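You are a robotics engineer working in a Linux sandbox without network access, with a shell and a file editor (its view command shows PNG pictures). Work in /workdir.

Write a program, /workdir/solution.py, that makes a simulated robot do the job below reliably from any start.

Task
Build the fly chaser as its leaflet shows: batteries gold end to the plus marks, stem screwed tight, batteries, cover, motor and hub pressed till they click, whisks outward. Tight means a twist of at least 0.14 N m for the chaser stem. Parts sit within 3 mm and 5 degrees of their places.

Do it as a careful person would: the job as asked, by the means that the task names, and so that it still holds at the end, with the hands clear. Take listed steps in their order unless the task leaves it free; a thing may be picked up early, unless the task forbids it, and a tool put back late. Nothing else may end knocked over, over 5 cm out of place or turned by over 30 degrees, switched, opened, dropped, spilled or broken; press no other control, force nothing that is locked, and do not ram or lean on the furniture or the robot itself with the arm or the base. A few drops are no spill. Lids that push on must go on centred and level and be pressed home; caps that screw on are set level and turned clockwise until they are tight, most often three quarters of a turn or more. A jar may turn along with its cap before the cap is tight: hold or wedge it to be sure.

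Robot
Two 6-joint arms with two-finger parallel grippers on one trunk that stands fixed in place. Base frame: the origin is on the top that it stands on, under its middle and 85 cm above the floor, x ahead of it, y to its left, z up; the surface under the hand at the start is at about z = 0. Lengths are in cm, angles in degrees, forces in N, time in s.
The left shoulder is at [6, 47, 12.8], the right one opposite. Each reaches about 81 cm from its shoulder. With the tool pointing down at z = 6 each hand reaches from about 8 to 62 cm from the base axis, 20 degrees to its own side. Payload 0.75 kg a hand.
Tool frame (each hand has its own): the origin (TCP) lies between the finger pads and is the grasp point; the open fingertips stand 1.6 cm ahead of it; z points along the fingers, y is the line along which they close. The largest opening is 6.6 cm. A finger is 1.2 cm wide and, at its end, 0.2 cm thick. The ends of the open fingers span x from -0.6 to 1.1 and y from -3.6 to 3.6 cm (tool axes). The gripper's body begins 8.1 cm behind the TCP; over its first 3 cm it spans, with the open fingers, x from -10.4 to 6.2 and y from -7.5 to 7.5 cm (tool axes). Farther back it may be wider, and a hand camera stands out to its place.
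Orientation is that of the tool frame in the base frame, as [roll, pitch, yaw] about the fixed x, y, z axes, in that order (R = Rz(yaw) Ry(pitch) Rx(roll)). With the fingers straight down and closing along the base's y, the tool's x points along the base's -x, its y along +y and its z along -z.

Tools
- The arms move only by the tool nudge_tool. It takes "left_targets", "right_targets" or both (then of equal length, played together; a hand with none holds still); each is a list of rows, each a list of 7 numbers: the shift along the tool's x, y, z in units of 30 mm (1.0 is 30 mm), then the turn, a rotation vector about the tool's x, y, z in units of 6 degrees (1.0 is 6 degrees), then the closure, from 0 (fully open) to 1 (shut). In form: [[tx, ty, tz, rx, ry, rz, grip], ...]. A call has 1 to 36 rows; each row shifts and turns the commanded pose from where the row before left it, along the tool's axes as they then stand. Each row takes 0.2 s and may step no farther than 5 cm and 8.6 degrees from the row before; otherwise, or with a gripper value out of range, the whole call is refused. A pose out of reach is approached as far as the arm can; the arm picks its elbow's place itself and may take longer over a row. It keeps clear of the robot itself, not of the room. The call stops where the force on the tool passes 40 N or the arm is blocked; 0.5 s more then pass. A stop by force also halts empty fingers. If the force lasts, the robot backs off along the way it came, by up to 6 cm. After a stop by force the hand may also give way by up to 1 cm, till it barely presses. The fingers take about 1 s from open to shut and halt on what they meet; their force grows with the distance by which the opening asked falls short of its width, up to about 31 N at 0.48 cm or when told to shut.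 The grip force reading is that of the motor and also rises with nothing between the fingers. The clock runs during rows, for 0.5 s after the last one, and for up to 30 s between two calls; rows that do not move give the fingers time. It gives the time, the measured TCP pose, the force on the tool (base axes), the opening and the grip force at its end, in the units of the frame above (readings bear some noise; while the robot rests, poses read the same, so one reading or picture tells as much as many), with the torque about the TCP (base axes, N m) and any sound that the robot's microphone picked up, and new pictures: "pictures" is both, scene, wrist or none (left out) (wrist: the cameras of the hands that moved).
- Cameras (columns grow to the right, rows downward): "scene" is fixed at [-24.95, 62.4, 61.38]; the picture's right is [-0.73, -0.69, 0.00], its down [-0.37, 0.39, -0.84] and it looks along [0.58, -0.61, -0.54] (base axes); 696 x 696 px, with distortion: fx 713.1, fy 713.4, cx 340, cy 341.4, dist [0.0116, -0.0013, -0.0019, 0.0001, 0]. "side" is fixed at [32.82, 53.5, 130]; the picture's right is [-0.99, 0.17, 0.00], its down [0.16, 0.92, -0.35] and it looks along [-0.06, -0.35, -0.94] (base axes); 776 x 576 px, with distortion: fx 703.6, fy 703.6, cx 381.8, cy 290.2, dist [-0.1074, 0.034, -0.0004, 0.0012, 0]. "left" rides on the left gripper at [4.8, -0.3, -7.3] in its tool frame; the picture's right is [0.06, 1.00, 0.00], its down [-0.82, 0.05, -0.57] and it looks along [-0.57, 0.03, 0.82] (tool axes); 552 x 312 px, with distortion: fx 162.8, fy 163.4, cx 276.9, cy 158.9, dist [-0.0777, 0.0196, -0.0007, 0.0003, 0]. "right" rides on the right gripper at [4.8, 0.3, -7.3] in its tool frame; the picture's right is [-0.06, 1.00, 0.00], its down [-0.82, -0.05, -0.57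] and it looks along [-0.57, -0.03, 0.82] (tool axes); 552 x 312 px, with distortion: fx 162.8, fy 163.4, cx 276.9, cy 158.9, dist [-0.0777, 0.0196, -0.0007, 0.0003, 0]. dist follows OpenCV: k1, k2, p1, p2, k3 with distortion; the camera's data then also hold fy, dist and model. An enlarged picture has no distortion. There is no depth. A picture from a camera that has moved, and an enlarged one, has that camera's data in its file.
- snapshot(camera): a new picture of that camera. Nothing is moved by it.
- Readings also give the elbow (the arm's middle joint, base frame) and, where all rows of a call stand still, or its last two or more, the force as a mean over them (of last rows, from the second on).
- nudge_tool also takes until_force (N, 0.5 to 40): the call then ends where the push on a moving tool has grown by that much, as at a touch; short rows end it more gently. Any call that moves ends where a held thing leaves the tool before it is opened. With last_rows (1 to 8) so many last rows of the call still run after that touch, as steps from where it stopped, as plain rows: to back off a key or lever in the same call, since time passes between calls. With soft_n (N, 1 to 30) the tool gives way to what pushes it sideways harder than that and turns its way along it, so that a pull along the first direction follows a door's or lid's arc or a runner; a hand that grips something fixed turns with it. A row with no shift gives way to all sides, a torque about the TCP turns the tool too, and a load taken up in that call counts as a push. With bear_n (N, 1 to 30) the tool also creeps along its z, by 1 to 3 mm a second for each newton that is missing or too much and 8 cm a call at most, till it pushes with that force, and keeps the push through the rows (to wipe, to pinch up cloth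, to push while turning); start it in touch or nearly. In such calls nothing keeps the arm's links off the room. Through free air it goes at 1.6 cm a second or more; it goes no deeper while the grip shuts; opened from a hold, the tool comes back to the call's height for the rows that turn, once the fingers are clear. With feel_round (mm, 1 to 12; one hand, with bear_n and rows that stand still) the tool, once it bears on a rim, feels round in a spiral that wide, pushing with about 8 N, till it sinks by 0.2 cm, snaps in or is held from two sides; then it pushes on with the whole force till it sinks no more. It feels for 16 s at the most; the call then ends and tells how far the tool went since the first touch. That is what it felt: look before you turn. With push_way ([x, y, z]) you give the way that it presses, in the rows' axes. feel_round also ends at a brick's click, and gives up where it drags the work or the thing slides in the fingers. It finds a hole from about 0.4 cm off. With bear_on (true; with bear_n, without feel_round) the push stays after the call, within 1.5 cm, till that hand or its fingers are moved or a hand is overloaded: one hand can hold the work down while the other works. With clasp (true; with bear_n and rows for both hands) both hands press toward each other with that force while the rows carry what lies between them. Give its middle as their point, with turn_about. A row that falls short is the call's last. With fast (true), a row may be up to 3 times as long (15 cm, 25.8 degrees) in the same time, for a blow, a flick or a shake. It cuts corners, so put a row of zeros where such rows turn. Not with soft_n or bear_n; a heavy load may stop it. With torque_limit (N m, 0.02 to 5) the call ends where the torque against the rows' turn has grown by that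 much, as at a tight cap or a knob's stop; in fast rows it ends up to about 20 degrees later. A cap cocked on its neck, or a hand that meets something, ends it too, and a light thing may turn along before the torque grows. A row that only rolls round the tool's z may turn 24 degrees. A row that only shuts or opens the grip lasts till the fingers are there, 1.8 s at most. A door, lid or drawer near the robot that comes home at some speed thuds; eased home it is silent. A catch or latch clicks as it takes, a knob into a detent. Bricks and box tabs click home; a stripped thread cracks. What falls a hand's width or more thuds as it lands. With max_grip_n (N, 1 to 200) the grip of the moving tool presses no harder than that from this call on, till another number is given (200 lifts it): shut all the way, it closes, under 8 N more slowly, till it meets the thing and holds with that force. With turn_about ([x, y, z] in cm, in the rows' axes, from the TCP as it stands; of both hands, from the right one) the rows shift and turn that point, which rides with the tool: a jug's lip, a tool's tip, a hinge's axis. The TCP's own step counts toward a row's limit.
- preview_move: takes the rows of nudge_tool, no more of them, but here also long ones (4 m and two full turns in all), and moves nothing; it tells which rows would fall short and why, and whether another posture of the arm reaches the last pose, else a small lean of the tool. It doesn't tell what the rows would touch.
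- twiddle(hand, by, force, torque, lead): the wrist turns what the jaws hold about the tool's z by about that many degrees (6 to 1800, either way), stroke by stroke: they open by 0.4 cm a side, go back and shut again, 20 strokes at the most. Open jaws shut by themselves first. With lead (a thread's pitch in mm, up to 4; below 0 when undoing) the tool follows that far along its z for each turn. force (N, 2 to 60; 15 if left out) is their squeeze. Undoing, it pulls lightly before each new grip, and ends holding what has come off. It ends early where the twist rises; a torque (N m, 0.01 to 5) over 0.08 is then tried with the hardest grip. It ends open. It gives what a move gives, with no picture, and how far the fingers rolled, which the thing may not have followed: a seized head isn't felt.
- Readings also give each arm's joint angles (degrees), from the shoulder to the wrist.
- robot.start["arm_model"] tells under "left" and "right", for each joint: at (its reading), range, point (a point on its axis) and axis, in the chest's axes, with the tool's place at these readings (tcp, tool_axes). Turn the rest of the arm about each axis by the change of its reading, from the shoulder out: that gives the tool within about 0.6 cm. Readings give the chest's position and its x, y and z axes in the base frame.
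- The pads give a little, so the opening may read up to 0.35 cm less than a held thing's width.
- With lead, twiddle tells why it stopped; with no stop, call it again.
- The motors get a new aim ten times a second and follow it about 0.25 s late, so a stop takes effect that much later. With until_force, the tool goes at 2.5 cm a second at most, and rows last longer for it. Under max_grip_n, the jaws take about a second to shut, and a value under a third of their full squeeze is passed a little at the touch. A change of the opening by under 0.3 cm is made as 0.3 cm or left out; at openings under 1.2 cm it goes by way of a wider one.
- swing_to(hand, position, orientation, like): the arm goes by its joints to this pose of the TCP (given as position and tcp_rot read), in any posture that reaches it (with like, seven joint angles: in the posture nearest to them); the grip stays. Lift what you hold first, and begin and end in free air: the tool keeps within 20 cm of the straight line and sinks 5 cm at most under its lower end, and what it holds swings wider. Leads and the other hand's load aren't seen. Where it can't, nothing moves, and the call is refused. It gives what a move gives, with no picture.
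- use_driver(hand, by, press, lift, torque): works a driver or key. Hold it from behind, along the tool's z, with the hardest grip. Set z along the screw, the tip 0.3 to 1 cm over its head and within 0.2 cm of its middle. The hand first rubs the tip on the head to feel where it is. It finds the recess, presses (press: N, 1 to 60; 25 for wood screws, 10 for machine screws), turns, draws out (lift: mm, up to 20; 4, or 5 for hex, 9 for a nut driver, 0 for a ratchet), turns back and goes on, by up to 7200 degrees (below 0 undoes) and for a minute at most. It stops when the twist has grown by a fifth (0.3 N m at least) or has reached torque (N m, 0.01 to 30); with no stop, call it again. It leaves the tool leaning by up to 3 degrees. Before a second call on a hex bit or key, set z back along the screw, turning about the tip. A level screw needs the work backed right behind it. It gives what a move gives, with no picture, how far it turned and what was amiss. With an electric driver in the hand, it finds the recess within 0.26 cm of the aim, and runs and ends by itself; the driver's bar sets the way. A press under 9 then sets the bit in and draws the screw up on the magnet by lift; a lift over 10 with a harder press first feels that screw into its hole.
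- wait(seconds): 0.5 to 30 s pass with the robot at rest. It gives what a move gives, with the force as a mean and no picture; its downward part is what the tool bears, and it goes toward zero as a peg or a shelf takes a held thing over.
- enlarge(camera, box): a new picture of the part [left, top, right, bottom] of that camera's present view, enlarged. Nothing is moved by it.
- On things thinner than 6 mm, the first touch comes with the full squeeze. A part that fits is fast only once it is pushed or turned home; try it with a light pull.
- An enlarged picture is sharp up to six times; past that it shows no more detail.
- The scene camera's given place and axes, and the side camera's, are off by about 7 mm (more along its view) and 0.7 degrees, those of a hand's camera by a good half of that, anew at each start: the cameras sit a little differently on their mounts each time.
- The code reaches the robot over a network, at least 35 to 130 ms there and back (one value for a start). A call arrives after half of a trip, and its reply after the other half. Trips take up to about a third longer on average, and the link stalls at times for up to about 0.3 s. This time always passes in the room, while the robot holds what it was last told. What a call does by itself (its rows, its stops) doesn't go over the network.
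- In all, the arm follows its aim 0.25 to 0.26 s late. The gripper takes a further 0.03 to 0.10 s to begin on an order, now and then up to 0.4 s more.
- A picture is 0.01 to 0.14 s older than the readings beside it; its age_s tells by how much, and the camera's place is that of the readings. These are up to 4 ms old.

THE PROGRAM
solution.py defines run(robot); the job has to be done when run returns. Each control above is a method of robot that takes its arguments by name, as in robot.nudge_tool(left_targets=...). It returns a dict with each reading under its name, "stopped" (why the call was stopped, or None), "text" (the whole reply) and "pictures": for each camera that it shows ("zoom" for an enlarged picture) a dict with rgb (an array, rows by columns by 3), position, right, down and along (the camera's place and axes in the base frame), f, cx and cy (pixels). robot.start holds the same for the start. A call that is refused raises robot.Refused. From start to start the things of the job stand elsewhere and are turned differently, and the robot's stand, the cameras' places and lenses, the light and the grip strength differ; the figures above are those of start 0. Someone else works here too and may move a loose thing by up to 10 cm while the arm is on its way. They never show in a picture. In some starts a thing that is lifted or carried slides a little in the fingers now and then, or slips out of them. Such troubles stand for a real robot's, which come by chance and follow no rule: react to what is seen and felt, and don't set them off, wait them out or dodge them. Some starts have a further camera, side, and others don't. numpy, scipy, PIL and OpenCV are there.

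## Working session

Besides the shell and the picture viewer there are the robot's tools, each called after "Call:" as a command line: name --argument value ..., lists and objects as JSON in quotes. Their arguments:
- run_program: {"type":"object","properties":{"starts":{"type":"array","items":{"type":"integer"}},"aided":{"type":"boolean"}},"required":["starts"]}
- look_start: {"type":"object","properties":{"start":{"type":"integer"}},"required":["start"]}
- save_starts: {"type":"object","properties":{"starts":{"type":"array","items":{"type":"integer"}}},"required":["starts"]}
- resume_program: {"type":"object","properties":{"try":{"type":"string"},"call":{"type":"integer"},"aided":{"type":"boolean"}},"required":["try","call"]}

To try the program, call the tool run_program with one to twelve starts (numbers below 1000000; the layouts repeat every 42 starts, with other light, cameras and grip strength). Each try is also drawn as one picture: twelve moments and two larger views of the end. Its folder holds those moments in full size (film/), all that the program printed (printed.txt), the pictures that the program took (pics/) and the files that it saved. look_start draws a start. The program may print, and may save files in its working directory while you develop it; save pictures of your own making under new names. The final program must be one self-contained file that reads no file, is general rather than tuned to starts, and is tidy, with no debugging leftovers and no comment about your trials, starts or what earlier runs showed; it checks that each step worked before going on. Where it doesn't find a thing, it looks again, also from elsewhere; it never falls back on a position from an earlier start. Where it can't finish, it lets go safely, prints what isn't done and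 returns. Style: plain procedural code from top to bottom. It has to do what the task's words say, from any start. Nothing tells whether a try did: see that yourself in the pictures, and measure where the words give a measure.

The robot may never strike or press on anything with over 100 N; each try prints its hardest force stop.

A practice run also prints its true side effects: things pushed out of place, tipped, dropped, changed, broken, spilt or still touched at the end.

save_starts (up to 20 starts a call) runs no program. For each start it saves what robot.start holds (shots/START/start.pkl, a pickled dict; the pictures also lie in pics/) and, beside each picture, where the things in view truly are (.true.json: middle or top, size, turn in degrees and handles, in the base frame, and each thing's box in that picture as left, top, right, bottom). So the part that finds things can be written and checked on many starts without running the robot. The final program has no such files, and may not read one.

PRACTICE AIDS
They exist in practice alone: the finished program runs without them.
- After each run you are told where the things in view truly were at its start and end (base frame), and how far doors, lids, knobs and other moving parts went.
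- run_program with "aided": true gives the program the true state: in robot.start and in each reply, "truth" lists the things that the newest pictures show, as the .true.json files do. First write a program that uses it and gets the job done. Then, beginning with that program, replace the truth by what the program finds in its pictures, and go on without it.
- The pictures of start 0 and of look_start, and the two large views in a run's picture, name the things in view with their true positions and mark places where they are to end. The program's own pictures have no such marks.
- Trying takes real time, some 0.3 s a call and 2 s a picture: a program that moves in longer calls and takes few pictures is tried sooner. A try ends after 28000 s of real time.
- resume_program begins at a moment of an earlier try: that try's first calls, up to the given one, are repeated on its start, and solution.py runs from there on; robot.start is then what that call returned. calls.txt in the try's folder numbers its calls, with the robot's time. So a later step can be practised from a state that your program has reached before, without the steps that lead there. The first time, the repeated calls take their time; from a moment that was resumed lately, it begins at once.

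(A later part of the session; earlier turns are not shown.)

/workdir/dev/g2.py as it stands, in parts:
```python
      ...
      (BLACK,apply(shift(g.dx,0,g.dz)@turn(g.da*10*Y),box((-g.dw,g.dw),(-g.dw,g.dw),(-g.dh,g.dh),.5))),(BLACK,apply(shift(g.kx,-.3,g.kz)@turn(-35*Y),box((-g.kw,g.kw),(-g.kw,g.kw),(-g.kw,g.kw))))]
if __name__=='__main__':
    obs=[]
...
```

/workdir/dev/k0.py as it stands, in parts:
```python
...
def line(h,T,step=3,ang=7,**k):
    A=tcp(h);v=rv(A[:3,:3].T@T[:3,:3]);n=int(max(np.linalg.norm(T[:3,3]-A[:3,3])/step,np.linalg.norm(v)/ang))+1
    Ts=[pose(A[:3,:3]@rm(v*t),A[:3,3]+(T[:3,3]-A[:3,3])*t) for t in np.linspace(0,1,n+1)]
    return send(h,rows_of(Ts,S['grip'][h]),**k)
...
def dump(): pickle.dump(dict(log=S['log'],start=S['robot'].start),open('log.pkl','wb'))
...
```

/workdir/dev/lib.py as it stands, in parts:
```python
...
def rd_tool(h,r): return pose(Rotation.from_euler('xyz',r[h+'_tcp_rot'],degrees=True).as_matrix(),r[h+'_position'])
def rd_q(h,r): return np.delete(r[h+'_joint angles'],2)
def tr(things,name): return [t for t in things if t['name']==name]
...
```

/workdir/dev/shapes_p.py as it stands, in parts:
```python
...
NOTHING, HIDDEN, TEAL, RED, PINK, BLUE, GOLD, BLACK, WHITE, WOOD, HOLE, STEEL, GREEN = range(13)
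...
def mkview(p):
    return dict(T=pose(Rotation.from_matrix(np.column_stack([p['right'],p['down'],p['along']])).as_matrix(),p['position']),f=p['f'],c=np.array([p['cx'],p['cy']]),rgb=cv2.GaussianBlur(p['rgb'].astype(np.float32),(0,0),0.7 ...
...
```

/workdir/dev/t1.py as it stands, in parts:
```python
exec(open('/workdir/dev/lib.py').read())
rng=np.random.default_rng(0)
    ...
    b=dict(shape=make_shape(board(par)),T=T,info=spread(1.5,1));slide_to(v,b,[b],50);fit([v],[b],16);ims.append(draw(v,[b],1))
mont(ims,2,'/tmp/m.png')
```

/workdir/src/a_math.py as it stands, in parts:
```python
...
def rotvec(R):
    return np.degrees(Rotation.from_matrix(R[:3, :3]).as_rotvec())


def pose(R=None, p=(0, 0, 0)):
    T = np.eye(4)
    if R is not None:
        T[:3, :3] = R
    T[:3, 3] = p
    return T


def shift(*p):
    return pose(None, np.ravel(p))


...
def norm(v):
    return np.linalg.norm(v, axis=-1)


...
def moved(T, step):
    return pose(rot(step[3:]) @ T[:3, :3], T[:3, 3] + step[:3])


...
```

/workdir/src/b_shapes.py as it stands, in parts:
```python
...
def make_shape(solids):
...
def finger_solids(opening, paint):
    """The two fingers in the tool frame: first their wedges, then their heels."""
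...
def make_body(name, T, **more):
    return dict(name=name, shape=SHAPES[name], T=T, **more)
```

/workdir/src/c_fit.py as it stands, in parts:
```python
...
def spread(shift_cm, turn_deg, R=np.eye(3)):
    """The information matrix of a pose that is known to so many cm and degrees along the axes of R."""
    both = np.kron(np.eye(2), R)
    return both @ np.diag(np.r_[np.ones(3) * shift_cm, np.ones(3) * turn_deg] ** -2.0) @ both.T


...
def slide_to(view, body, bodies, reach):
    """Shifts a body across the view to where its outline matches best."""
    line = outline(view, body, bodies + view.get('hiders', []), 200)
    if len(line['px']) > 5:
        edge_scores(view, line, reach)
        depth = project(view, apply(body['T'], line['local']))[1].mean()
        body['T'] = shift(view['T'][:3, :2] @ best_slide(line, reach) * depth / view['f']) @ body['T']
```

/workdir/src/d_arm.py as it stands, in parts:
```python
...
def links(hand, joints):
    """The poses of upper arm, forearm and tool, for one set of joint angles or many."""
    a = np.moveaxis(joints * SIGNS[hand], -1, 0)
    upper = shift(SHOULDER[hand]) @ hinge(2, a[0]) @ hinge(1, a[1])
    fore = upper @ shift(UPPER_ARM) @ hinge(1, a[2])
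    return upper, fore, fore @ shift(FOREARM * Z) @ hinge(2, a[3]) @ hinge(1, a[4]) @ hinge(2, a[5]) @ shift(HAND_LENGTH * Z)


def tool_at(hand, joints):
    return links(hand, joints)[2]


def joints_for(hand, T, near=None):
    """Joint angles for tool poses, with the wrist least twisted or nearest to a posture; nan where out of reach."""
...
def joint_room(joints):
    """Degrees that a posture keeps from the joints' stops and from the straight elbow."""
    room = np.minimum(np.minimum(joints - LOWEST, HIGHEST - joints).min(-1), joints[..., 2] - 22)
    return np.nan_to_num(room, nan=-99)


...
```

Call:
run_program --starts '[24,28,39]' --aided true

```text
start 24: the program ran to its end; ended at 368 s after 332 calls; force stops 0; side effects: none; picture: runs/011_start24/film.png
truly, at the start (base frame, cm): fly chaser base middle [29.9, 9.8, 2.9], turned 100.0 degrees; pink fly whisk middle [32.2, 27.3, 2.4], turned -90.0 degrees; pink fly whisk middle [38.7, 27.3, 2.4], turned -90.0 degrees; chaser battery middle [33.9, 43.6, 0.7], turned -172.0 degrees; chaser battery middle [21.0, 29.9, 1.5], turned -62.0 degrees; battery cover middle [30.0, -12.3, 2.8], turned -161.0 degrees; chaser stem middle [37.7, -9.0, 7.5], turned 90.0 degrees; motor head middle [40.5, -23.8, 2.5], turned 127.0 degrees; red rotor hub middle [32.8, -24.4, 1.6], turned -137.0 degrees; small parts board middle [32.2, 6.0, 1.6], turned -90.0 degrees; fly chaser leaflet middle [58.0, -4.5, 13.3], turned -90.0 degrees; market dial scale pan middle [55.3, 28.7, 20.3], slid to 0.0 (shut 0.0, open 1.6); market dial scale middle [54.9, 28.6, 8.5], turned -82.0 degrees; order card middle [28.0, -32.0, 0.0], turned -90.0 degrees; cookie can lid middle [26.5, 43.5, 0.2], turned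 90.0 degrees; label printer print button middle [51.0, 44.5, 7.8], slid to -0.0 (shut 0.0, open 0.2)
truly, at the end (base frame, cm): fly chaser base middle [29.9, 9.8, 2.9], turned 100.0 degrees; pink fly whisk middle [32.2, 27.3, 2.4], turned -90.0 degrees; pink fly whisk middle [38.7, 27.3, 2.4], turned -90.0 degrees; chaser battery middle [33.9, 43.6, 0.7], turned -172.0 degrees; chaser battery middle [21.0, 29.9, 1.5], turned -62.0 degrees; battery cover middle [30.0, -12.3, 2.8], turned -161.0 degrees; chaser stem middle [37.7, -9.0, 7.5], turned 90.0 degrees; motor head middle [40.5, -23.8, 2.5], turned 127.0 degrees; red rotor hub middle [32.8, -24.4, 1.6], turned -137.0 degrees; cookie can lid middle [26.5, 43.5, 0.2], turned 90.0 degrees; empty cookie can middle [27.0, 54.0, 5.0], turned 90.0 degrees; wafer rolls bag middle [31.9, -48.9, 1.3]; order card middle [28.0, -32.0, 0.0], turned -90.0 degrees; cookie can lid middle [27.0, 65.0, 10.2], turned 90.0 degrees; impulse bag sealer press arm middle [55.0, -41.4, 13.2], turned to -24.0 degrees (shut -24.0, open 0.0); market dial scale pan middle [55.3, 28.7, 20.3], slid to 0.0 (shut 0.0, open 1.6)
truly, parts that move: market dial scale pan slides from 0 (shut) to 16 (open) mm: 0 at the start, 0 to 0 on the way, 0 at the end; label printer print button slides from 0 (shut) to 2 (open) mm: -0 at the start, -0 to -0 on the way, -0 at the end; impulse bag sealer press arm turns from -24 (shut) to 0 (open) degrees: -24 at the start, -24 to -24 on the way, -24 at the end; impulse bag sealer film dial turns from 0 (shut) to 90 (open) degrees: 0 at the start, 0 to 0 on the way, 0 at the end

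start 28: the program ran to its end; ended at 409 s after 415 calls; force stops 0; side effects: none; picture: runs/011_start28/film.png
truly, at the start (base frame, cm): fly chaser base middle [27.4, 3.6, 2.9], turned -179.0 degrees; pink fly whisk middle [31.7, 27.5, 2.2], turned 76.0 degrees; pink fly whisk middle [38.7, 27.3, 2.4], turned -90.0 degrees; chaser battery middle [50.3, 23.0, 0.7], turned 80.0 degrees; chaser battery middle [22.2, 29.9, 1.5], turned 114.0 degrees; battery cover middle [23.7, -11.0, 2.8], turned -162.0 degrees; chaser stem middle [37.7, -9.0, 7.5], turned 90.0 degrees; motor head middle [46.9, -8.9, 1.6], turned 0.0 degrees; red rotor hub middle [31.3, -24.2, 1.6], turned -163.0 degrees; market dial scale pan middle [59.8, 28.6, 20.3], slid to 0.0 (shut 0.0, open 1.6); small parts board middle [32.2, 6.0, 1.6], turned -90.0 degrees; market dial scale middle [59.4, 28.5, 8.5], turned -77.0 degrees; cookie can lid middle [26.5, 43.5, 0.2], turned 90.0 degrees; fly chaser leaflet middle [58.0, -4.5, 13.3], turned -90.0 degrees; label printer roll cover middle [58.3, 47.0, 10.4], turned to -0.0 degrees (shut 0.0, open 100.0); label printer middle [53.3, 47.0, 5.1], turned -90.0 degrees
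truly, at the end (base frame, cm): fly chaser base middle [27.4, 3.6, 2.9], turned -179.0 degrees; pink fly whisk middle [31.7, 27.5, 2.2], turned 76.0 degrees; pink fly whisk middle [38.7, 27.3, 2.4], turned -90.0 degrees; chaser battery middle [50.3, 23.0, 0.7], turned 80.0 degrees; chaser battery middle [22.2, 29.9, 1.5], turned 114.0 degrees; battery cover middle [23.7, -11.0, 2.8], turned -162.0 degrees; chaser stem middle [37.7, -9.0, 7.5], turned 90.0 degrees; motor head middle [46.9, -8.9, 1.6], turned 0.0 degrees; red rotor hub middle [31.3, -24.2, 1.6], turned -163.0 degrees; cookie can lid middle [26.5, 43.5, 0.2], turned 90.0 degrees; empty cookie can middle [27.0, 54.0, 5.0], turned 90.0 degrees; wafer rolls bag middle [31.9, -48.9, 1.3]; order card middle [28.0, -32.0, 0.0], turned -90.0 degrees; cookie can lid middle [27.0, 65.0, 10.2], turned 90.0 degrees; impulse bag sealer press arm middle [55.0, -41.4, 13.2], turned to -24.0 degrees (shut -24.0, open 0.0); cashew cookie middle [27.0, 65.0, 4.3], turned 90.0 degrees
truly, parts that move: market dial scale pan slides from 0 (shut) to 16 (open) mm: 0 at the start, 0 to 0 on the way, 0 at the end; label printer roll cover turns from 0 (shut) to 100 (open) degrees: -0 at the start, -0 to -0 on the way, -0 at the end; impulse bag sealer press arm turns from -24 (shut) to 0 (open) degrees: -24 at the start, -24 to -24 on the way, -24 at the end; label printer print button slides from 0 (shut) to 2 (open) mm: -0 at the start, -0 to -0 on the way, -0 at the end; impulse bag sealer film dial turns from 0 (shut) to 90 (open) degrees: 0 at the start, 0 to 0 on the way, 0 at the end

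start 39: the program ran to its end; ended at 220 s after 168 calls; force stops 0; side effects: none; picture: runs/011_start39/film.png
truly, at the start (base frame, cm): fly chaser base middle [28.8, 6.6, 2.9], turned -5.0 degrees; pink fly whisk middle [33.3, 32.3, 0.9], turned 80.0 degrees; pink fly whisk middle [44.4, 24.9, 1.4], turned -75.0 degrees; chaser battery middle [21.2, 26.2, 1.5], turned -150.0 degrees; chaser battery middle [29.2, 17.0, 1.5], turned -70.0 degrees; battery cover middle [24.3, -13.5, 2.8], turned -26.0 degrees; chaser stem middle [37.7, -14.0, 7.5], turned 90.0 degrees; motor head middle [45.0, -26.7, 2.2], turned -54.0 degrees; red rotor hub middle [31.5, -22.0, 1.6], turned -148.0 degrees; small parts board middle [32.2, 1.0, 1.6], turned -90.0 degrees; fly chaser leaflet middle [58.8, -8.7, 13.3], turned -90.0 degrees; market dial scale pan middle [60.6, 24.6, 20.3], slid to 0.0 (shut 0.0, open 1.6); cookie can lid middle [26.5, 38.5, 0.2], turned 90.0 degrees; order card middle [28.0, -37.0, 0.0], turned -90.0 degrees; label printer print button middle [51.0, 39.5, 7.8], slid to -0.0 (shut 0.0, open 0.2); market dial scale middle [60.2, 24.6, 8.5], turned -87.0 degrees
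truly, at the end (base frame, cm): fly chaser base middle [28.8, 6.6, 2.9], turned -5.0 degrees; pink fly whisk middle [33.3, 32.3, 0.9], turned 80.0 degrees; pink fly whisk middle [44.4, 24.9, 1.4], turned -75.0 degrees; chaser battery middle [21.2, 26.2, 1.5], turned -150.0 degrees; chaser battery middle [29.2, 17.0, 1.5], turned -70.0 degrees; battery cover middle [24.3, -13.5, 2.8], turned -26.0 degrees; chaser stem middle [37.7, -14.0, 7.5], turned 90.0 degrees; motor head middle [45.0, -26.7, 2.2], turned -54.0 degrees; red rotor hub middle [31.5, -22.0, 1.6], turned -148.0 degrees; empty cookie can middle [27.0, 49.0, 5.0], turned 90.0 degrees; cookie can lid middle [27.0, 60.0, 10.2], turned 90.0 degrees; cookie can lid middle [26.5, 38.5, 0.2], turned 90.0 degrees; order card middle [28.0, -37.0, 0.0], turned -90.0 degrees; wafer rolls bag middle [32.0, -53.9, 1.3]; cashew cookie middle [27.0, 60.0, 4.3], turned 90.0 degrees; full cookie can middle [27.0, 60.0, 5.0], turned 90.0 degrees
truly, parts that move: market dial scale pan slides from 0 (shut) to 16 (open) mm: 0 at the start, 0 to 0 on the way, 0 at the end; label printer print button slides from 0 (shut) to 2 (open) mm: -0 at the start, -0 to -0 on the way, -0 at the end; impulse bag sealer press arm turns from -24 (shut) to 0 (open) degrees: -24 at the start, -24 to -24 on the way, -24 at the end; impulse bag sealer film dial turns from 0 (shut) to 90 (open) degrees: 0 at the start, 0 to 0 on the way, 0 at the end
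```

```bash
cd /workdir && cat > dev/cal1.py <<'EOF'
exec(open('/workdir/dev/lib.py').read())
out={}
for s in(24,28,39):
    D=pickle.load(open(f'/workdir/runs/011_start{s}/log.pkl','rb'));L=D['log']
    t=tr(D['start']['truth'],'fly chaser base')[0];TB=pose(rot(t['yaw']*Z),[*t['centre'][:2],.8])
    for h in HANDS:
        e=[e for e in L if e['kind']=='finger' and e['h']==h][0]
        v=mkview(e['pic']);rig=dict(T=MOUNTS[h].copy(),info=spread(.3,.4));v['T']=rig['T'].copy();v['rig']=rig
        f=dict(shape=make_shape(finger_solids(6.6,BLACK)),T=np.eye(4),used=True);fit([v],[f],30,[rig]);fit([v],[f],8,[rig])
        M=rig['T'];print(s,h,'mount',gap(MOUNTS[h],M),f['match'])
        rows=[]
        for i,e in enumerate(L):
            if e['kind']!='pic' or e['h']!=h:continue
            v=mkview(e['pic']);Tr=rd_tool(h,e['r']);v['T']=Tr@M
            v['hiders']=[dict(shape=make_shape(finger_solids(6.6,HIDDEN)),T=Tr)]
            rig=dict(T=Tr.copy(),info=spread(2,4));v['rig']=rig
            b=make_body('base',TB.copy(),info=spread(2,4));slide_to(v,b,[b],100);fit([v],[b],30);fit([v],[b],12);fit([v],[b],6)
            rows.append(dict(q=rd_q(h,e['r']),cmd=e['cmd'],Tr=Tr,CB=inv(v['T'])@b['T'],B=b['T'],cov=b['cov'],match=b['match'],i=i,prev=L[i-1]['kind']))
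        print(len(rows),np.array([r['match'] for r in rows])[:20])
        out[s,h]=dict(rows=rows,M=M,TB=TB)
pickle.dump(out,open('/workdir/dev/cal.pkl','wb'))
EOF
python3 dev/cal1.py; cat runs/011_start*/printed.txt | head
cat > dev/cal2.py <<'EOF'
exec(open('/workdir/dev/lib.py').read())
from scipy.optimize import least_squares
out=pickle.load(open('/workdir/dev/cal.pkl','rb'))
def grav(h,q):
    """levers (in units of 30 cm) of masses at elbow, wrist, tool about each joint"""
    def heights(q):
        u,f,t=links(h,q);return np.stack([f[...,2,3],t[...,2,3]-20*t[...,2,2],t[...,2,3]-10*t[...,2,2]],-1)
    return -np.stack([(heights(q+d*.01)-heights(q))/np.radians(.01)/30 for d in np.eye(6)],-2)
def report(name,feats):
    print('==',name)
    for (s,h),o in out.items():
        R=[r for r in o['rows'] if r['match']>.45]
        if len(R)<15: continue
        q=np.array([r['q'] for r in R]);Tr=np.array([r['Tr'] for r in R]);cmd=np.array([r['cmd'] for r in R]);G=grav(h,q)
        F=feats(q,G,cmd) # n x 6 x k
        E=np.linalg.inv(tool_at(h,q))@Tr
        def res(x,w=True):
            T=tool_at(h,q+F@x[12:])@E@moved(o['M'],x[6:12]);B=moved(o['TB'],x[:6])
            g=np.array([gap(B,t@r['CB']) for t,r in zip(T,R)])
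            return np.r_[(g/[.1,.1,.1,.25,.25,.25]).ravel(),x[:6]/[.05,.05,.03,.1,.1,.4],x[6:12]/[.2,.2,.2,.4,.4,.4],x[12:]/3] if w else g
        x=least_squares(res,np.zeros(12+F.shape[2]),loss='soft_l1').x;g=res(x,False)
        print(s,h,len(R),'res',1.48*np.median(abs(g),0),'mount',x[6:12],'\n      ',x[12:])
def diag(*vs): return np.concatenate([v[:,:,None]*np.eye(6) for v in vs],2)
tq=lambda G:G@[.6,.5,.8]
if __name__=='__main__':
  report('offsets',lambda q,G,c:diag(np.ones_like(q)))
  report('off+grav',lambda q,G,c:diag(np.ones_like(q),tq(G)))
  report('off+grav+sign',lambda q,G,c:diag(np.ones_like(q),tq(G),np.tanh(tq(G)*30)))
  report('off+grav+dir',lambda q,G,c:diag(np.ones_like(q),tq(G),np.tanh(tq(G)*30),np.clip(c-q,-1,1)))
  report('off+grav+scale',lambda q,G,c:diag(np.ones_like(q),tq(G),np.tanh(tq(G)*30),(q-q.mean(0))/57))
EOF
python3 dev/cal2.py
```

```text
24 left mount [ 0.34 -0.3  -0.39 -0.32 -0.23 -0.07] 0.9534217347951665
60 [0.16 0.83 0.72 0.43 0.87 0.68 0.69 0.36 0.69 0.7  0.71 0.67 0.62 0.6  0.66 0.69 0.7  0.77 0.21 0.74]
24 right mount [-0.37  0.3  -0.21  0.27  0.13 -0.21] 0.9476860506604099
36 [0.69 0.73 0.7  0.16 0.7  0.78 0.55 0.2  0.82 0.83 0.83 0.79 0.79 0.76 0.64 0.73 0.74 0.76 0.78 0.8 ]
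28 left mount [ 0.26  0.02 -0.22 -0.53  0.43 -0.09] 0.900548043039775
60 [0.77 0.8  0.78 0.72 0.81 0.7  0.69 0.7  0.74 0.78 0.81 0.76 0.64 0.69 0.74 0.81 0.7  0.74 0.65 0.87]
28 right mount [ 0.35  0.22 -0.27 -0.4  -0.01  0.03] 0.9219878368127712
60 [0.8  0.56 0.75 0.84 0.78 0.82 0.77 0.81 0.74 0.72 0.71 0.7  0.62 0.76 0.83 0.74 0.71 0.82 0.87 0.84]
39 left mount [ 0.2   0.29 -0.12  0.04  0.37 -0.4 ] 0.9535924944843588
14 [0.69 0.62 0.6  0.51 0.69 0.73 0.61 0.6  0.63 0.6  0.6  0.61 0.72 0.53]
39 right mount [-0.12 -0.47  0.09  0.05  0.58  0.38] 0.9296406296736333
31 [0.68 0.63 0.65 0.6  0.59 0.74 0.62 0.88 0.73 0.78 0.76 0.78 0.72 0.67 0.67 0.61 0.72 0.66 0.61 0.61]
== offsets
24 left 51 res [0.03 0.03 0.08 0.54 0.32 0.11] mount [ 0.01  0.01 -0.    0.11 -0.23 -0.01] 
       [-0.77 -0.08 -0.13  4.25 -1.06  0.54]
24 right 33 res [0.07 0.07 0.07 0.31 0.23 0.14] mount [-0.03 -0.05 -0.07 -0.25  0.03  0.02] 
       [-0.82  0.06  0.12  0.16  2.2   0.5 ]
28 left 60 res [0.04 0.03 0.06 0.38 0.37 0.11] mount [ 0.03  0.03 -0.03  0.13 -0.31 -0.04] 
       [-0.41  0.4  -0.05  0.78  0.14  1.9 ]
28 right 60 res [0.04 0.05 0.07 0.43 0.3  0.13] mount [ 0.09 -0.02  0.05 -0.21 -0.41 -0.  ] 
       [-0.16  0.35 -0.19  0.01  0.51 -0.8 ]
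39 right 31 res [0.04 0.06 0.08 0.31 0.21 0.14] mount [-0.02 -0.02 -0.03 -0.18 -0.18  0.01] 
       [-0.27 -0.18  0.09  0.39  0.2  -0.21]
== off+grav
24 left 51 res [0.03 0.04 0.07 0.51 0.23 0.11] mount [ 0.01  0.01 -0.13  0.11 -0.24 -0.01] 
       [-0.81 -0.15  0.01  4.21 -1.09  0.56  0.    0.05  0.02 -0.44 -1.7   0.  ]
24 right 33 res [0.06 0.09 0.05 0.29 0.21 0.15] mount [-0.03 -0.04 -0.07 -0.26  0.04  0.02] 
       [-0.8   0.18  0.45  0.15  2.12  0.49 -0.   -0.01 -0.34 -0.57  1.3   0.  ]
28 left 60 res [0.03 0.03 0.06 0.27 0.34 0.12] mount [ 0.03  0.03 -0.13  0.14 -0.31 -0.04] 
       [-0.4   0.38  0.12  0.77  0.04  1.9   0.    0.02 -0.07 -1.1  -1.18  0.  ]
28 right 60 res [0.04 0.04 0.06 0.43 0.32 0.13] mount [ 0.09 -0.02 -0.06 -0.21 -0.39  0.  ] 
       [-0.16  0.36 -0.06 -0.    0.52 -0.83 -0.    0.04 -0.11 -1.17 -0.74  0.  ]
39 right 31 res [0.05 0.04 0.06 0.28 0.2  0.14] mount [-0.02 -0.02 -0.03 -0.16 -0.19  0.  ] 
       [-0.29 -0.57 -0.04  0.43  0.13 -0.23  0.    0.13  0.21 -0.21  0.75  0.  ]
== off+grav+sign
24 left 51 res [0.04 0.05 0.07 0.51 0.24 0.1 ] mount [ 0.01  0.01 -0.13  0.11 -0.24 -0.01] 
       [-0.83 -0.09 -0.01  4.23 -1.11  0.57  0.    0.06  0.07 -1.16 -1.38 -0.   -0.   -0.09 -0.01  0.09 -0.03  0.  ]
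24 right 33 res [0.05 0.09 0.05 0.3  0.2  0.15] mount [-0.03 -0.04 -0.07 -0.26  0.03  0.02] 
       [-0.8   0.09  0.25  0.15  2.09  0.48  0.   -0.01 -0.38 -1.1   1.02 -0.   -0.    0.09  0.25  0.06  0.06  0.  ]
28 left 60 res [0.04 0.04 0.05 0.27 0.33 0.11] mount [ 0.03  0.03 -0.14  0.14 -0.31 -0.04] 
       [-0.41  0.19  0.04  0.76  0.05  1.9  -0.    0.03 -0.04 -0.54 -0.64 -0.    0.    0.19  0.04 -0.07 -0.05  0.  ]
28 right 60 res [0.04 0.04 0.06 0.42 0.32 0.13] mount [ 0.09 -0.03 -0.06 -0.21 -0.39  0.  ] 
       [-0.15  0.16 -0.05 -0.01  0.51 -0.83  0.    0.05 -0.05 -1.21 -0.06 -0.    0.    0.16 -0.05  0.01 -0.08  0.  ]
39 right 31 res [0.03 0.05 0.06 0.28 0.2  0.15] mount [-0.02 -0.02 -0.04 -0.17 -0.19  0.01] 
       [-0.31 -0.3  -0.1   0.45  0.12 -0.24 -0.    0.14  0.35  0.19  1.64  0.    0.   -0.3  -0.1  -0.04 -0.12  0.  ]
== off+grav+dir
24 left 51 res [0.05 0.05 0.08 0.49 0.23 0.1 ] mount [ 0.01  0.01 -0.12  0.1  -0.23 -0.01] 
       [-0.83 -0.08 -0.05  4.22 -1.11  0.58 -0.    0.05  0.13 -0.48 -1.38  0.   -0.   -0.08 -0.05  0.08 -0.03 -0.    0.03  0.05  0.01  0.18 -0.01  0.02]
24 right 33 res [0.06 0.08 0.04 0.28 0.16 0.12] mount [-0.03 -0.05 -0.07 -0.27  0.03  0.02] 
       [-0.79  0.03  0.06  0.14  2.11  0.5  -0.    0.03 -0.08 -1.73  1.44  0.    0.    0.03  0.06  0.09 -0.    0.   -0.04 -0.06  0.06 -0.15 -0.01 -0.05]
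28 left 60 res [0.03 0.05 0.05 0.25 0.31 0.12] mount [ 0.03  0.02 -0.13  0.12 -0.3  -0.05] 
       [-0.41  0.2  -0.03  0.78  0.05  1.88 -0.    0.03  0.06  0.12 -0.8   0.    0.    0.2  -0.03 -0.05 -0.04 -0.    0.01  0.01  0.03  0.29 -0.03  0.1 ]
28 right 60 res [0.05 0.05 0.06 0.38 0.31 0.12] mount [ 0.09 -0.02 -0.05 -0.21 -0.4   0.  ] 
       [-0.16  0.18 -0.07 -0.01  0.5  -0.82 -0.    0.05 -0.02 -0.8  -0.14 -0.   -0.    0.18 -0.07  0.01 -0.07  0.    0.01  0.06  0.    0.13 -0.05  0.04]
39 right 31 res [0.03 0.05 0.06 0.29 0.19 0.14] mount [-0.02 -0.02 -0.03 -0.17 -0.19  0.01] 
       [-0.3  -0.28 -0.09  0.45  0.12 -0.25  0.    0.14  0.33  0.24  1.65  0.   -0.   -0.28 -0.09 -0.06 -0.11  0.    0.02  0.05  0.01 -0.05  0.04 -0.02]
== off+grav+scale
24 left 51 res [0.03 0.04 0.06 0.49 0.24 0.11] mount [ 0.02  0.01 -0.06  0.12 -0.27 -0.02] 
       [-0.95 -0.39 -0.15  4.22 -0.95  0.49  0.    0.23  0.43  1.34 -2.12  0.   -0.   -0.39 -0.15  0.03  0.01 -0.    0.42 -0.02  0.07  0.39 -0.02  0.02]
24 right 33 res [0.04 0.07 0.05 0.25 0.16 0.12] mount [-0.03 -0.05 -0.02 -0.29  0.04  0.02] 
       [-0.81 -0.14 -0.01  0.18  2.19  0.41  0.    0.19 -0.1  -2.36  1.36 -0.    0.   -0.14 -0.01  0.05  0.07  0.    0.13  0.01  0.3  -0.28  0.2  -0.01]
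28 left 60 res [0.03 0.03 0.06 0.27 0.32 0.12] mount [ 0.03  0.03 -0.12  0.14 -0.31 -0.04] 
       [-0.4   0.29 -0.03  0.76  0.07  1.9   0.   -0.08  0.08  0.6  -0.82 -0.   -0.    0.29 -0.03 -0.09 -0.05 -0.    0.06  0.18  0.01  0.2   0.    0.01]
28 right 60 res [0.04 0.04 0.06 0.43 0.31 0.14] mount [ 0.09 -0.02 -0.   -0.21 -0.39  0.  ] 
       [-0.16  0.34 -0.3  -0.    0.58 -0.82 -0.   -0.12  0.3  -0.95 -0.18 -0.    0.    0.34 -0.3   0.01 -0.07  0.    0.16  0.44  0.14  0.08  0.06 -0.  ]
39 right 31 res [0.03 0.04 0.06 0.32 0.18 0.11] mount [-0.01 -0.02  0.04 -0.18 -0.19  0.01] 
       [-0.28 -0.7  -0.05  0.45  0.24 -0.24 -0.    0.47  0.24  0.54  1.04 -0.    0.   -0.7  -0.05 -0.06 -0.09 -0.    0.23 -0.3   0.22  0.11  0.05 -0.02]
```

```bash
cd /workdir && cat > dev/fr1.py <<'EOF'
exec(open('/workdir/dev/cal2.py').read().split("def report")[0])
import matplotlib; matplotlib.use('Agg'); import matplotlib.pyplot as plt
fig,ax=plt.subplots(4,6,figsize=(22,13))
for n,(s,h) in enumerate([(24,'left'),(28,'left'),(28,'right'),(24,'right')]):
    L=[e for e in pickle.load(open(f'/workdir/runs/011_start{s}/log.pkl','rb'))['log'] if e['h']==h and e['kind'] in('swing','row')]
    c=np.array([e['cmd'] for e in L]);q0=np.array([rd_q(h,e['r']) for e in L]);q=np.array([joints_for(h,rd_tool(h,e['r']),a) for e,a in zip(L,q0)]);q[:,3:]=q0[:,3:];row=np.array([e['kind']=='row' for e in L])
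    G=grav(h,q);dq=np.r_[np.zeros((1,6)),np.diff(q,axis=0)];ok=abs(q[:,4])>30
    for j in range(6):
        m=ok&(abs(dq[:,j])>3)&~row
        A=np.c_[np.ones(len(q)),G[:,j],np.sign(dq[:,j])]
        x=np.linalg.lstsq(A[m],(c-q)[m,j],rcond=1e-3)[0];r=(c-q)[:,j]-A[:,:4]@x[:4]
        print(s,h,j,x,np.std((r-A[:,4]*x[4])[m]).round(2))
        ax[n,j].plot(np.arcsinh(dq[ok&~row,j]*3),r[ok&~row],'b.');ax[n,j].plot(np.arcsinh(dq[ok&row,j]*3),r[ok&row],'r.');ax[n,j].grid();ax[n,j].set_ylim(-1.2,1.2)
plt.tight_layout();plt.savefig('/tmp/m.png',dpi=75)
EOF
python3 dev/fr1.py
```

```text
Traceback (most recent call last):
  File "/workdir/dev/fr1.py", line 2, in <module>
    import matplotlib; matplotlib.use('Agg'); import matplotlib.pyplot as plt
    ^^^^^^^^^^^^^^^^^
ModuleNotFoundError: No module named 'matplotlib'
```

View /tmp/m.png

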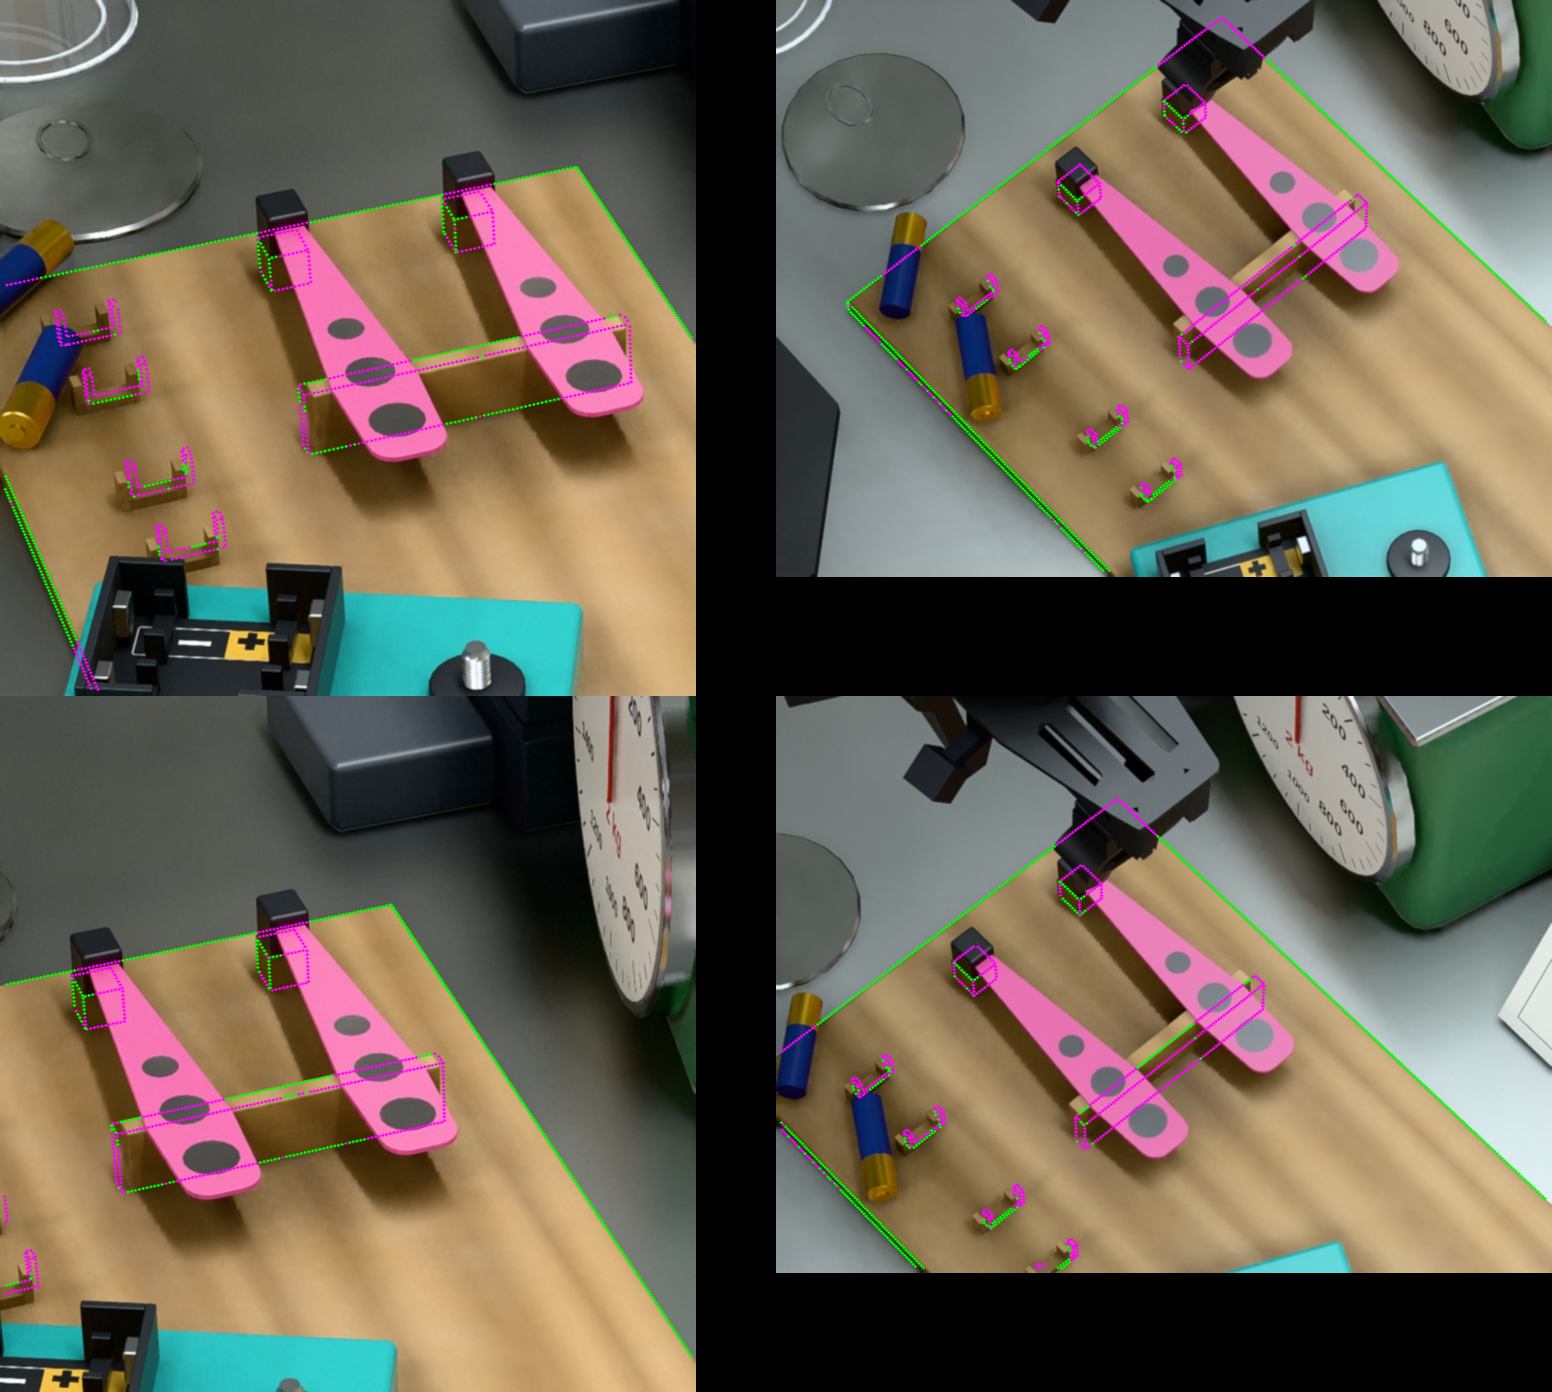

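```bash
cd /workdir && cat >> dev/lib.py <<'EOF'
def plot(series,xl,yl,w=300,h=220,grid=(1,.5),line=False):
    im=np.full((h,w,3),255,np.uint8);f=lambda x,y:(int((x-xl[0])/(xl[1]-xl[0])*w),int(h-(y-yl[0])/(yl[1]-yl[0])*h))
    for x in np.arange(np.ceil(xl[0]/grid[0]),xl[1]/grid[0])*grid[0]:cv2.line(im,f(x,yl[0]),f(x,yl[1]),(120,)*3 if x==0 else(220,)*3)
    for y in np.arange(np.ceil(yl[0]/grid[1]),yl[1]/grid[1])*grid[1]:cv2.line(im,f(xl[0],y),f(xl[1],y),(120,)*3 if y==0 else(220,)*3)
    for (xs,ys),c in zip(series,[(255,0,0),(0,0,255),(0,160,0),(0,160,200),(200,0,200),(0,0,0)]*9):
        P=[f(x,y) for x,y in zip(xs,ys) if np.isfinite(x+y)]
        for p in P:cv2.circle(im,p,2,c,-1)
        if line and P:cv2.polylines(im,[np.array(P)],False,c)
    return cv2.rectangle(im,(0,0),(w-1,h-1),(0,0,0))
EOF
python3 - <<'EOF'
s=open('/workdir/dev/fr1.py').read()
s=s.replace("import matplotlib; matplotlib.use('Agg'); import matplotlib.pyplot as plt\nfig,ax=plt.subplots(4,6,figsize=(22,13))","ims=[]")
s=s[:s.index("        ax[n,j]")]+"        ims.append(plot([(np.arcsinh(dq[k,j]*3),r[k]) for k in(ok&~row,ok&row)],(-6,6),(-1.2,1.2)))\nmont(ims,6,'/tmp/m.png')\n"
open('/workdir/dev/fr1.py','w').write(s)
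EOF
python3 dev/fr1.py
```

```text
24 left 0 [0.01 0.   0.   0.   0.26] 0.12
24 left 1 [ 0.12 -0.39 -0.36 -0.28  0.61] 0.14
24 left 2 [-0.21 -0.    0.22 -0.59  0.54] 0.13
24 left 3 [ 0.07  0.    0.   -1.48  0.19] 0.17
24 left 4 [ 0.   -0.    0.   -1.03  0.17] 0.18
24 left 5 [0.06 0.   0.   0.   0.47] 0.19
28 left 0 [0.02 0.   0.   0.   0.29] 0.09
28 left 1 [ 0.28 -0.08 -0.45 -0.39  0.63] 0.14
28 left 2 [-0.5  -0.    0.16 -0.22  0.6 ] 0.15
28 left 3 [ 0.06  0.    0.   -1.06  0.24] 0.16
28 left 4 [-0.01  0.    0.   -1.15  0.12] 0.16
28 left 5 [0.03 0.   0.   0.   0.39] 0.16
28 right 0 [-0.    0.    0.    0.    0.27] 0.13
28 right 1 [ 0.54  0.17  0.08 -1.17  0.69] 0.16
28 right 2 [ 0.43 -0.   -0.47 -0.53  0.44] 0.22
28 right 3 [ 0.   -0.    0.   -1.81  0.24] 0.19
28 right 4 [-0.    0.    0.   -0.64  0.13] 0.21
28 right 5 [0.06 0.   0.   0.   0.44] 0.16
24 right 0 [0.   0.   0.   0.   0.25] 0.12
24 right 1 [-0.45 -1.54  1.58 -1.34  0.82] 0.16
24 right 2 [-0.16  0.   -1.08  0.53  0.56] 0.25
24 right 3 [ 0.04  0.    0.   -1.29  0.25] 0.17
24 right 4 [ 0.05 -0.    0.   -1.01  0.2 ] 0.22
24 right 5 [0.02 0.   0.   0.   0.35] 0.2
```

View /tmp/m.png

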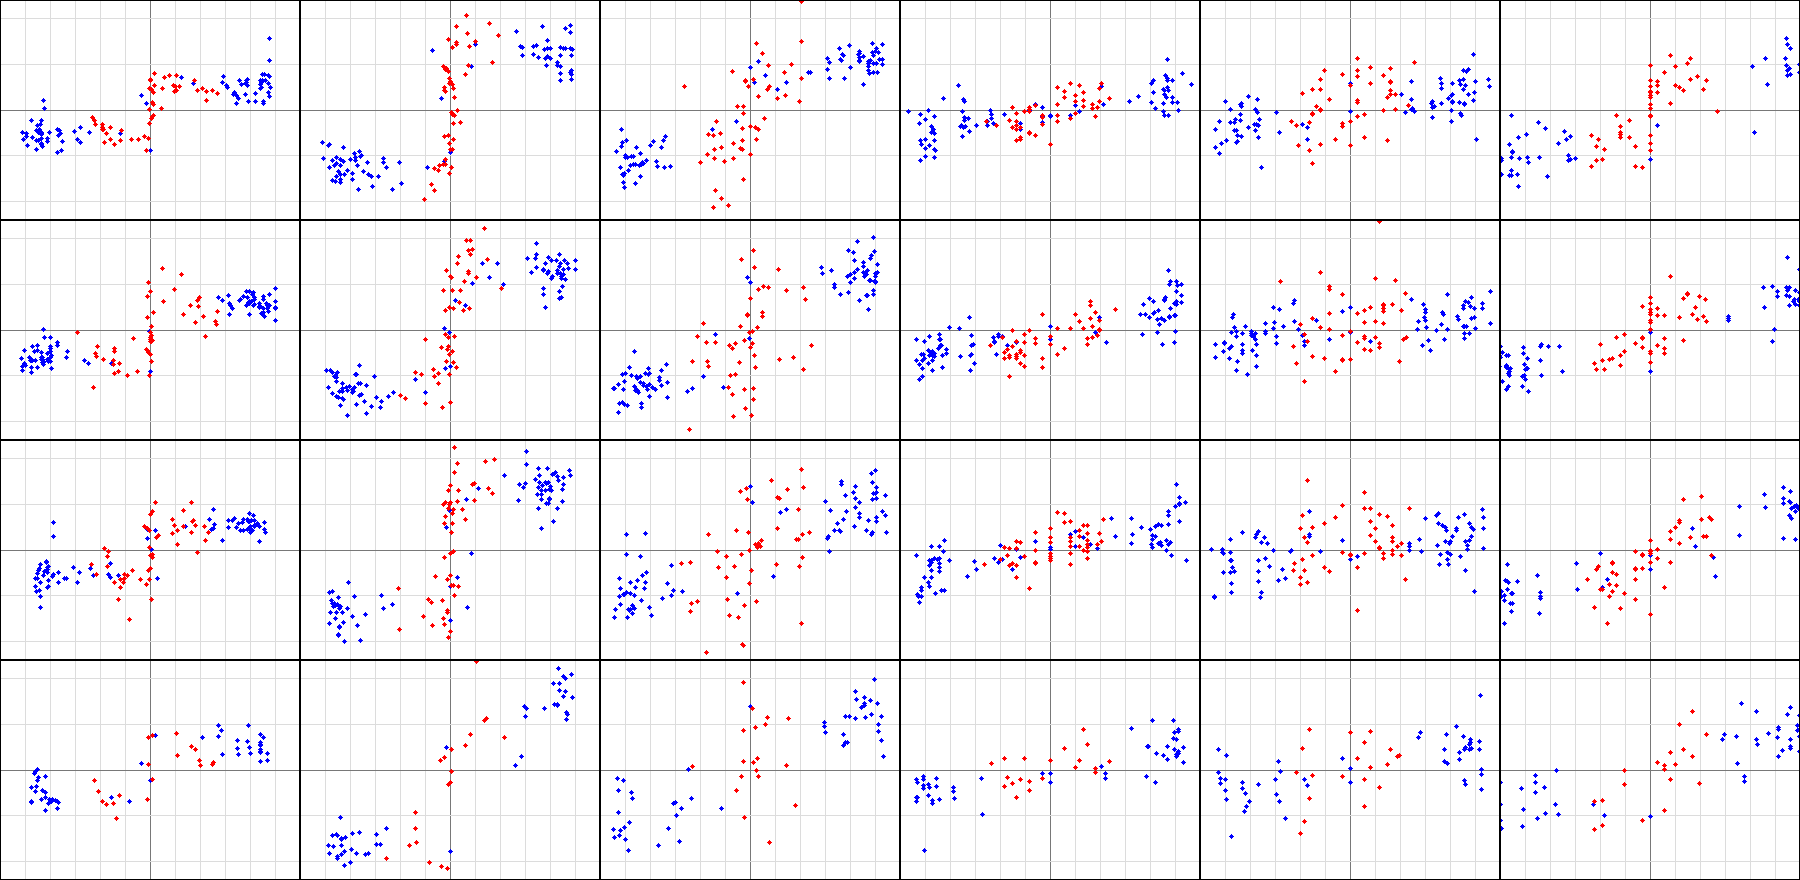

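```bash
cd /workdir && cat > src/e_move.py <<'EOF'


# ---------------------------------------------------------------------------
# Moving.  Poses and postures are the true ones: the readings plus the offsets found by calibration.
# ---------------------------------------------------------------------------

STICTION = np.array([0.28, 0.65, 0.52, 0.12, 0.08, 0.35])
state = {}


class Trouble(Exception):
    """A step did not work."""


def begin(robot):
    state.clear()
    state.update(robot=robot, reading=robot.start, things=[], random=np.random.default_rng(0))
    for hand in HANDS:
        state[hand] = dict(offsets=np.zeros(6), mount=MOUNTS[hand].copy(), closure=0.0, held=None, command=None, way=np.zeros(6))


def read_tool(hand):
    reading = state['reading']
    return pose(Rotation.from_euler('xyz', reading[hand + '_tcp_rot'], degrees=True).as_matrix(), reading[hand + '_position'])


def read_joints(hand):
    """The joint readings, sharpened by the finer reading of the tool's place."""
    joints = np.delete(state['reading'][hand + '_joint angles'], 2)
    miss = read_tool(hand)[:3, 3] - tool_at(hand, joints)[:3, 3]
    return joints + np.linalg.lstsq(jacobian(hand, joints)[:3], miss, rcond=0.05)[0]


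def jacobian(hand, joints, point=(0, 0, 0)):
    """The shift of a point on the tool, and the tool's turn, per degree of each joint."""
    T = tool_at(hand, joints) @ shift(point)
    return np.column_stack([gap(T, near @ shift(point)) for near in tool_at(hand, joints + 0.01 * np.eye(6))]) / 0.01


def posture(hand):
    return read_joints(hand) + state[hand]['offsets']


def tool(hand):
    return tool_at(hand, posture(hand))


def opening(hand):
    return state['reading'][hand + '_opening']


def call(control, **arguments):
    """Uses a control of the robot and keeps the readings, and the places of held things, up to date."""
    before = {hand: read_joints(hand) for hand in HANDS}
    reply = getattr(state['robot'], control)(**arguments)
    state['reading'] = reply
    for hand in HANDS:
        arm, went = state[hand], read_joints(hand) - before[hand]
        arm['way'] = np.where(abs(went) > 0.12, np.sign(went), arm['way'])
        if reply['stopped']:
            arm['command'] = None
        if arm['held'] is not None:
            arm['held']['T'] = tool(hand) @ arm['held']['in_hand']
    return reply


def swing(hand, joints):
    """Goes to a posture along a straight line in joint space."""
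    command = joints - state[hand]['offsets']
    T = tool_at(hand, command)
    reply = call('swing_to', hand=hand, position=T[:3, 3].tolist(), like=np.insert(command, 2, 0).tolist(),
                 orientation=Rotation.from_matrix(T[:3, :3]).as_euler('xyz', degrees=True).tolist())
    if not reply['stopped']:
        state[hand]['command'] = command
    return reply


def send(hand, commands, **options):
    """Runs through commanded joint angles, one row for each."""
    arm = state[hand]
    poses = tool_at(hand, np.vstack([arm['command'], commands]))
    steps = np.linalg.inv(poses[:-1]) @ poses[1:]
    rows = [[*(D[:3, 3] / 3).tolist(), *(rotvec(D) / 6).tolist(), arm['closure']] for D in steps]
    arm['way'] = np.clip(arm['way'] + (commands[-1] - arm['command']) / STICTION, -1, 1)
    arm['command'] = commands[-1]
    return call('nudge_tool', pictures='none', **{hand + '_targets': rows}, **options)


def follow(hand, postures, **options):
    """Follows postures closely: each joint's command leads by its stiction in the way that it is going."""
    arm = state[hand]
    if arm['command'] is None:
        arm['command'], arm['way'] = read_joints(hand), np.zeros(6)
    now = last = posture(hand)
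    way, commands = arm['way'], []
    for joints in postures:
        going = abs(joints - last) > 0.08
        way, last = np.where(going, np.sign(joints - last), way), np.where(going, joints, last)
        commands.append(arm['command'] + joints - now + STICTION * (way - arm['way']))
    return send(hand, np.array(commands), **options)


def line_of(A, B, pace):
    """Evenly spaced poses from A, which is left out, to B."""
    step = gap(A, B)
    count = int(min(max(norm(step[:3]) / pace, norm(step[3:]) / 6), 35)) + 1
    return np.array([moved(A, step * k / count) for k in range(1, count + 1)])


def glide(hand, T, pace=1.5, **options):
    """Moves the tool along a straight line, by so many cm a row."""
    postures = joints_for(hand, line_of(tool(hand), T, pace), posture(hand))
    if joint_room(postures).min() < 0:
        raise Trouble('the way is out of reach')
    return follow(hand, postures, **options)


def settle(hand, T, point=(0, 0, 0), within=0.04, way=Z):
    """Brings a point on the tool to where it is at pose T; across a way, the light wrist joints make up the last of the miss."""
    across = np.eye(3) - np.outer(way, way)
    for _ in range(6):
        now = posture(hand)
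        miss = gap(tool(hand) @ shift(point), T @ shift(point))
        if norm(across @ miss[:3]) < within and abs(miss[:3] @ way) < 0.15 and norm(miss[3:]) < 0.9:
            break
        step = joints_for(hand, T, now) - now
        if abs(miss[:3] @ way) < 0.15 and norm(miss[3:]) < 0.9 and abs(step[3:5]).max() < 0.7 and norm(miss[:3]) < 0.2:
            step = np.zeros(6)
            step[3:5] = np.linalg.lstsq(across @ jacobian(hand, now, point)[:3, 3:5], across @ miss[:3], rcond=0.2)[0]
        follow(hand, [now + step])
        state.setdefault('trace', []).append(np.r_[miss, step, posture(hand) - now])
EOF
cat > solution.py <<'EOF'
exec(open('/workdir/dev/lib.py').read())
def run(robot):
    begin(robot);rng=np.random.default_rng(1)
    swing('right',joints_for('right',pose(rot(180*Y),(24,-40,28))))
    h='left';out=[]
    for k in range(16):
        T=pose(rot(rng.uniform(-60,120)*Z)@rot(180*Y),(rng.uniform(18,28),rng.uniform(3,20),rng.uniform(10,20)))
        swing(h,joints_for(h,shift(0,0,5)@T));a=gap(tool(h),shift(0,0,5)@T)
        glide(h,T);state['trace']=[];settle(h,T);b=gap(tool(h),T)
        call('wait',seconds=1);c=gap(tool(h),T)
        glide(h,shift(0,0,-.8)@T,.15);d=gap(tool(h),shift(0,0,-.8)@T)
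        print(k,'swing',a[:3],'n',len(state['trace']),[round(float(norm(t[:2])),2) for t in state['trace']],'end',b,'wait',c[:3],'down',d[:3])
        out.append(state['trace'])
    pickle.dump(out,open('log.pkl','wb'))
EOF
```

```text
(no output)
```

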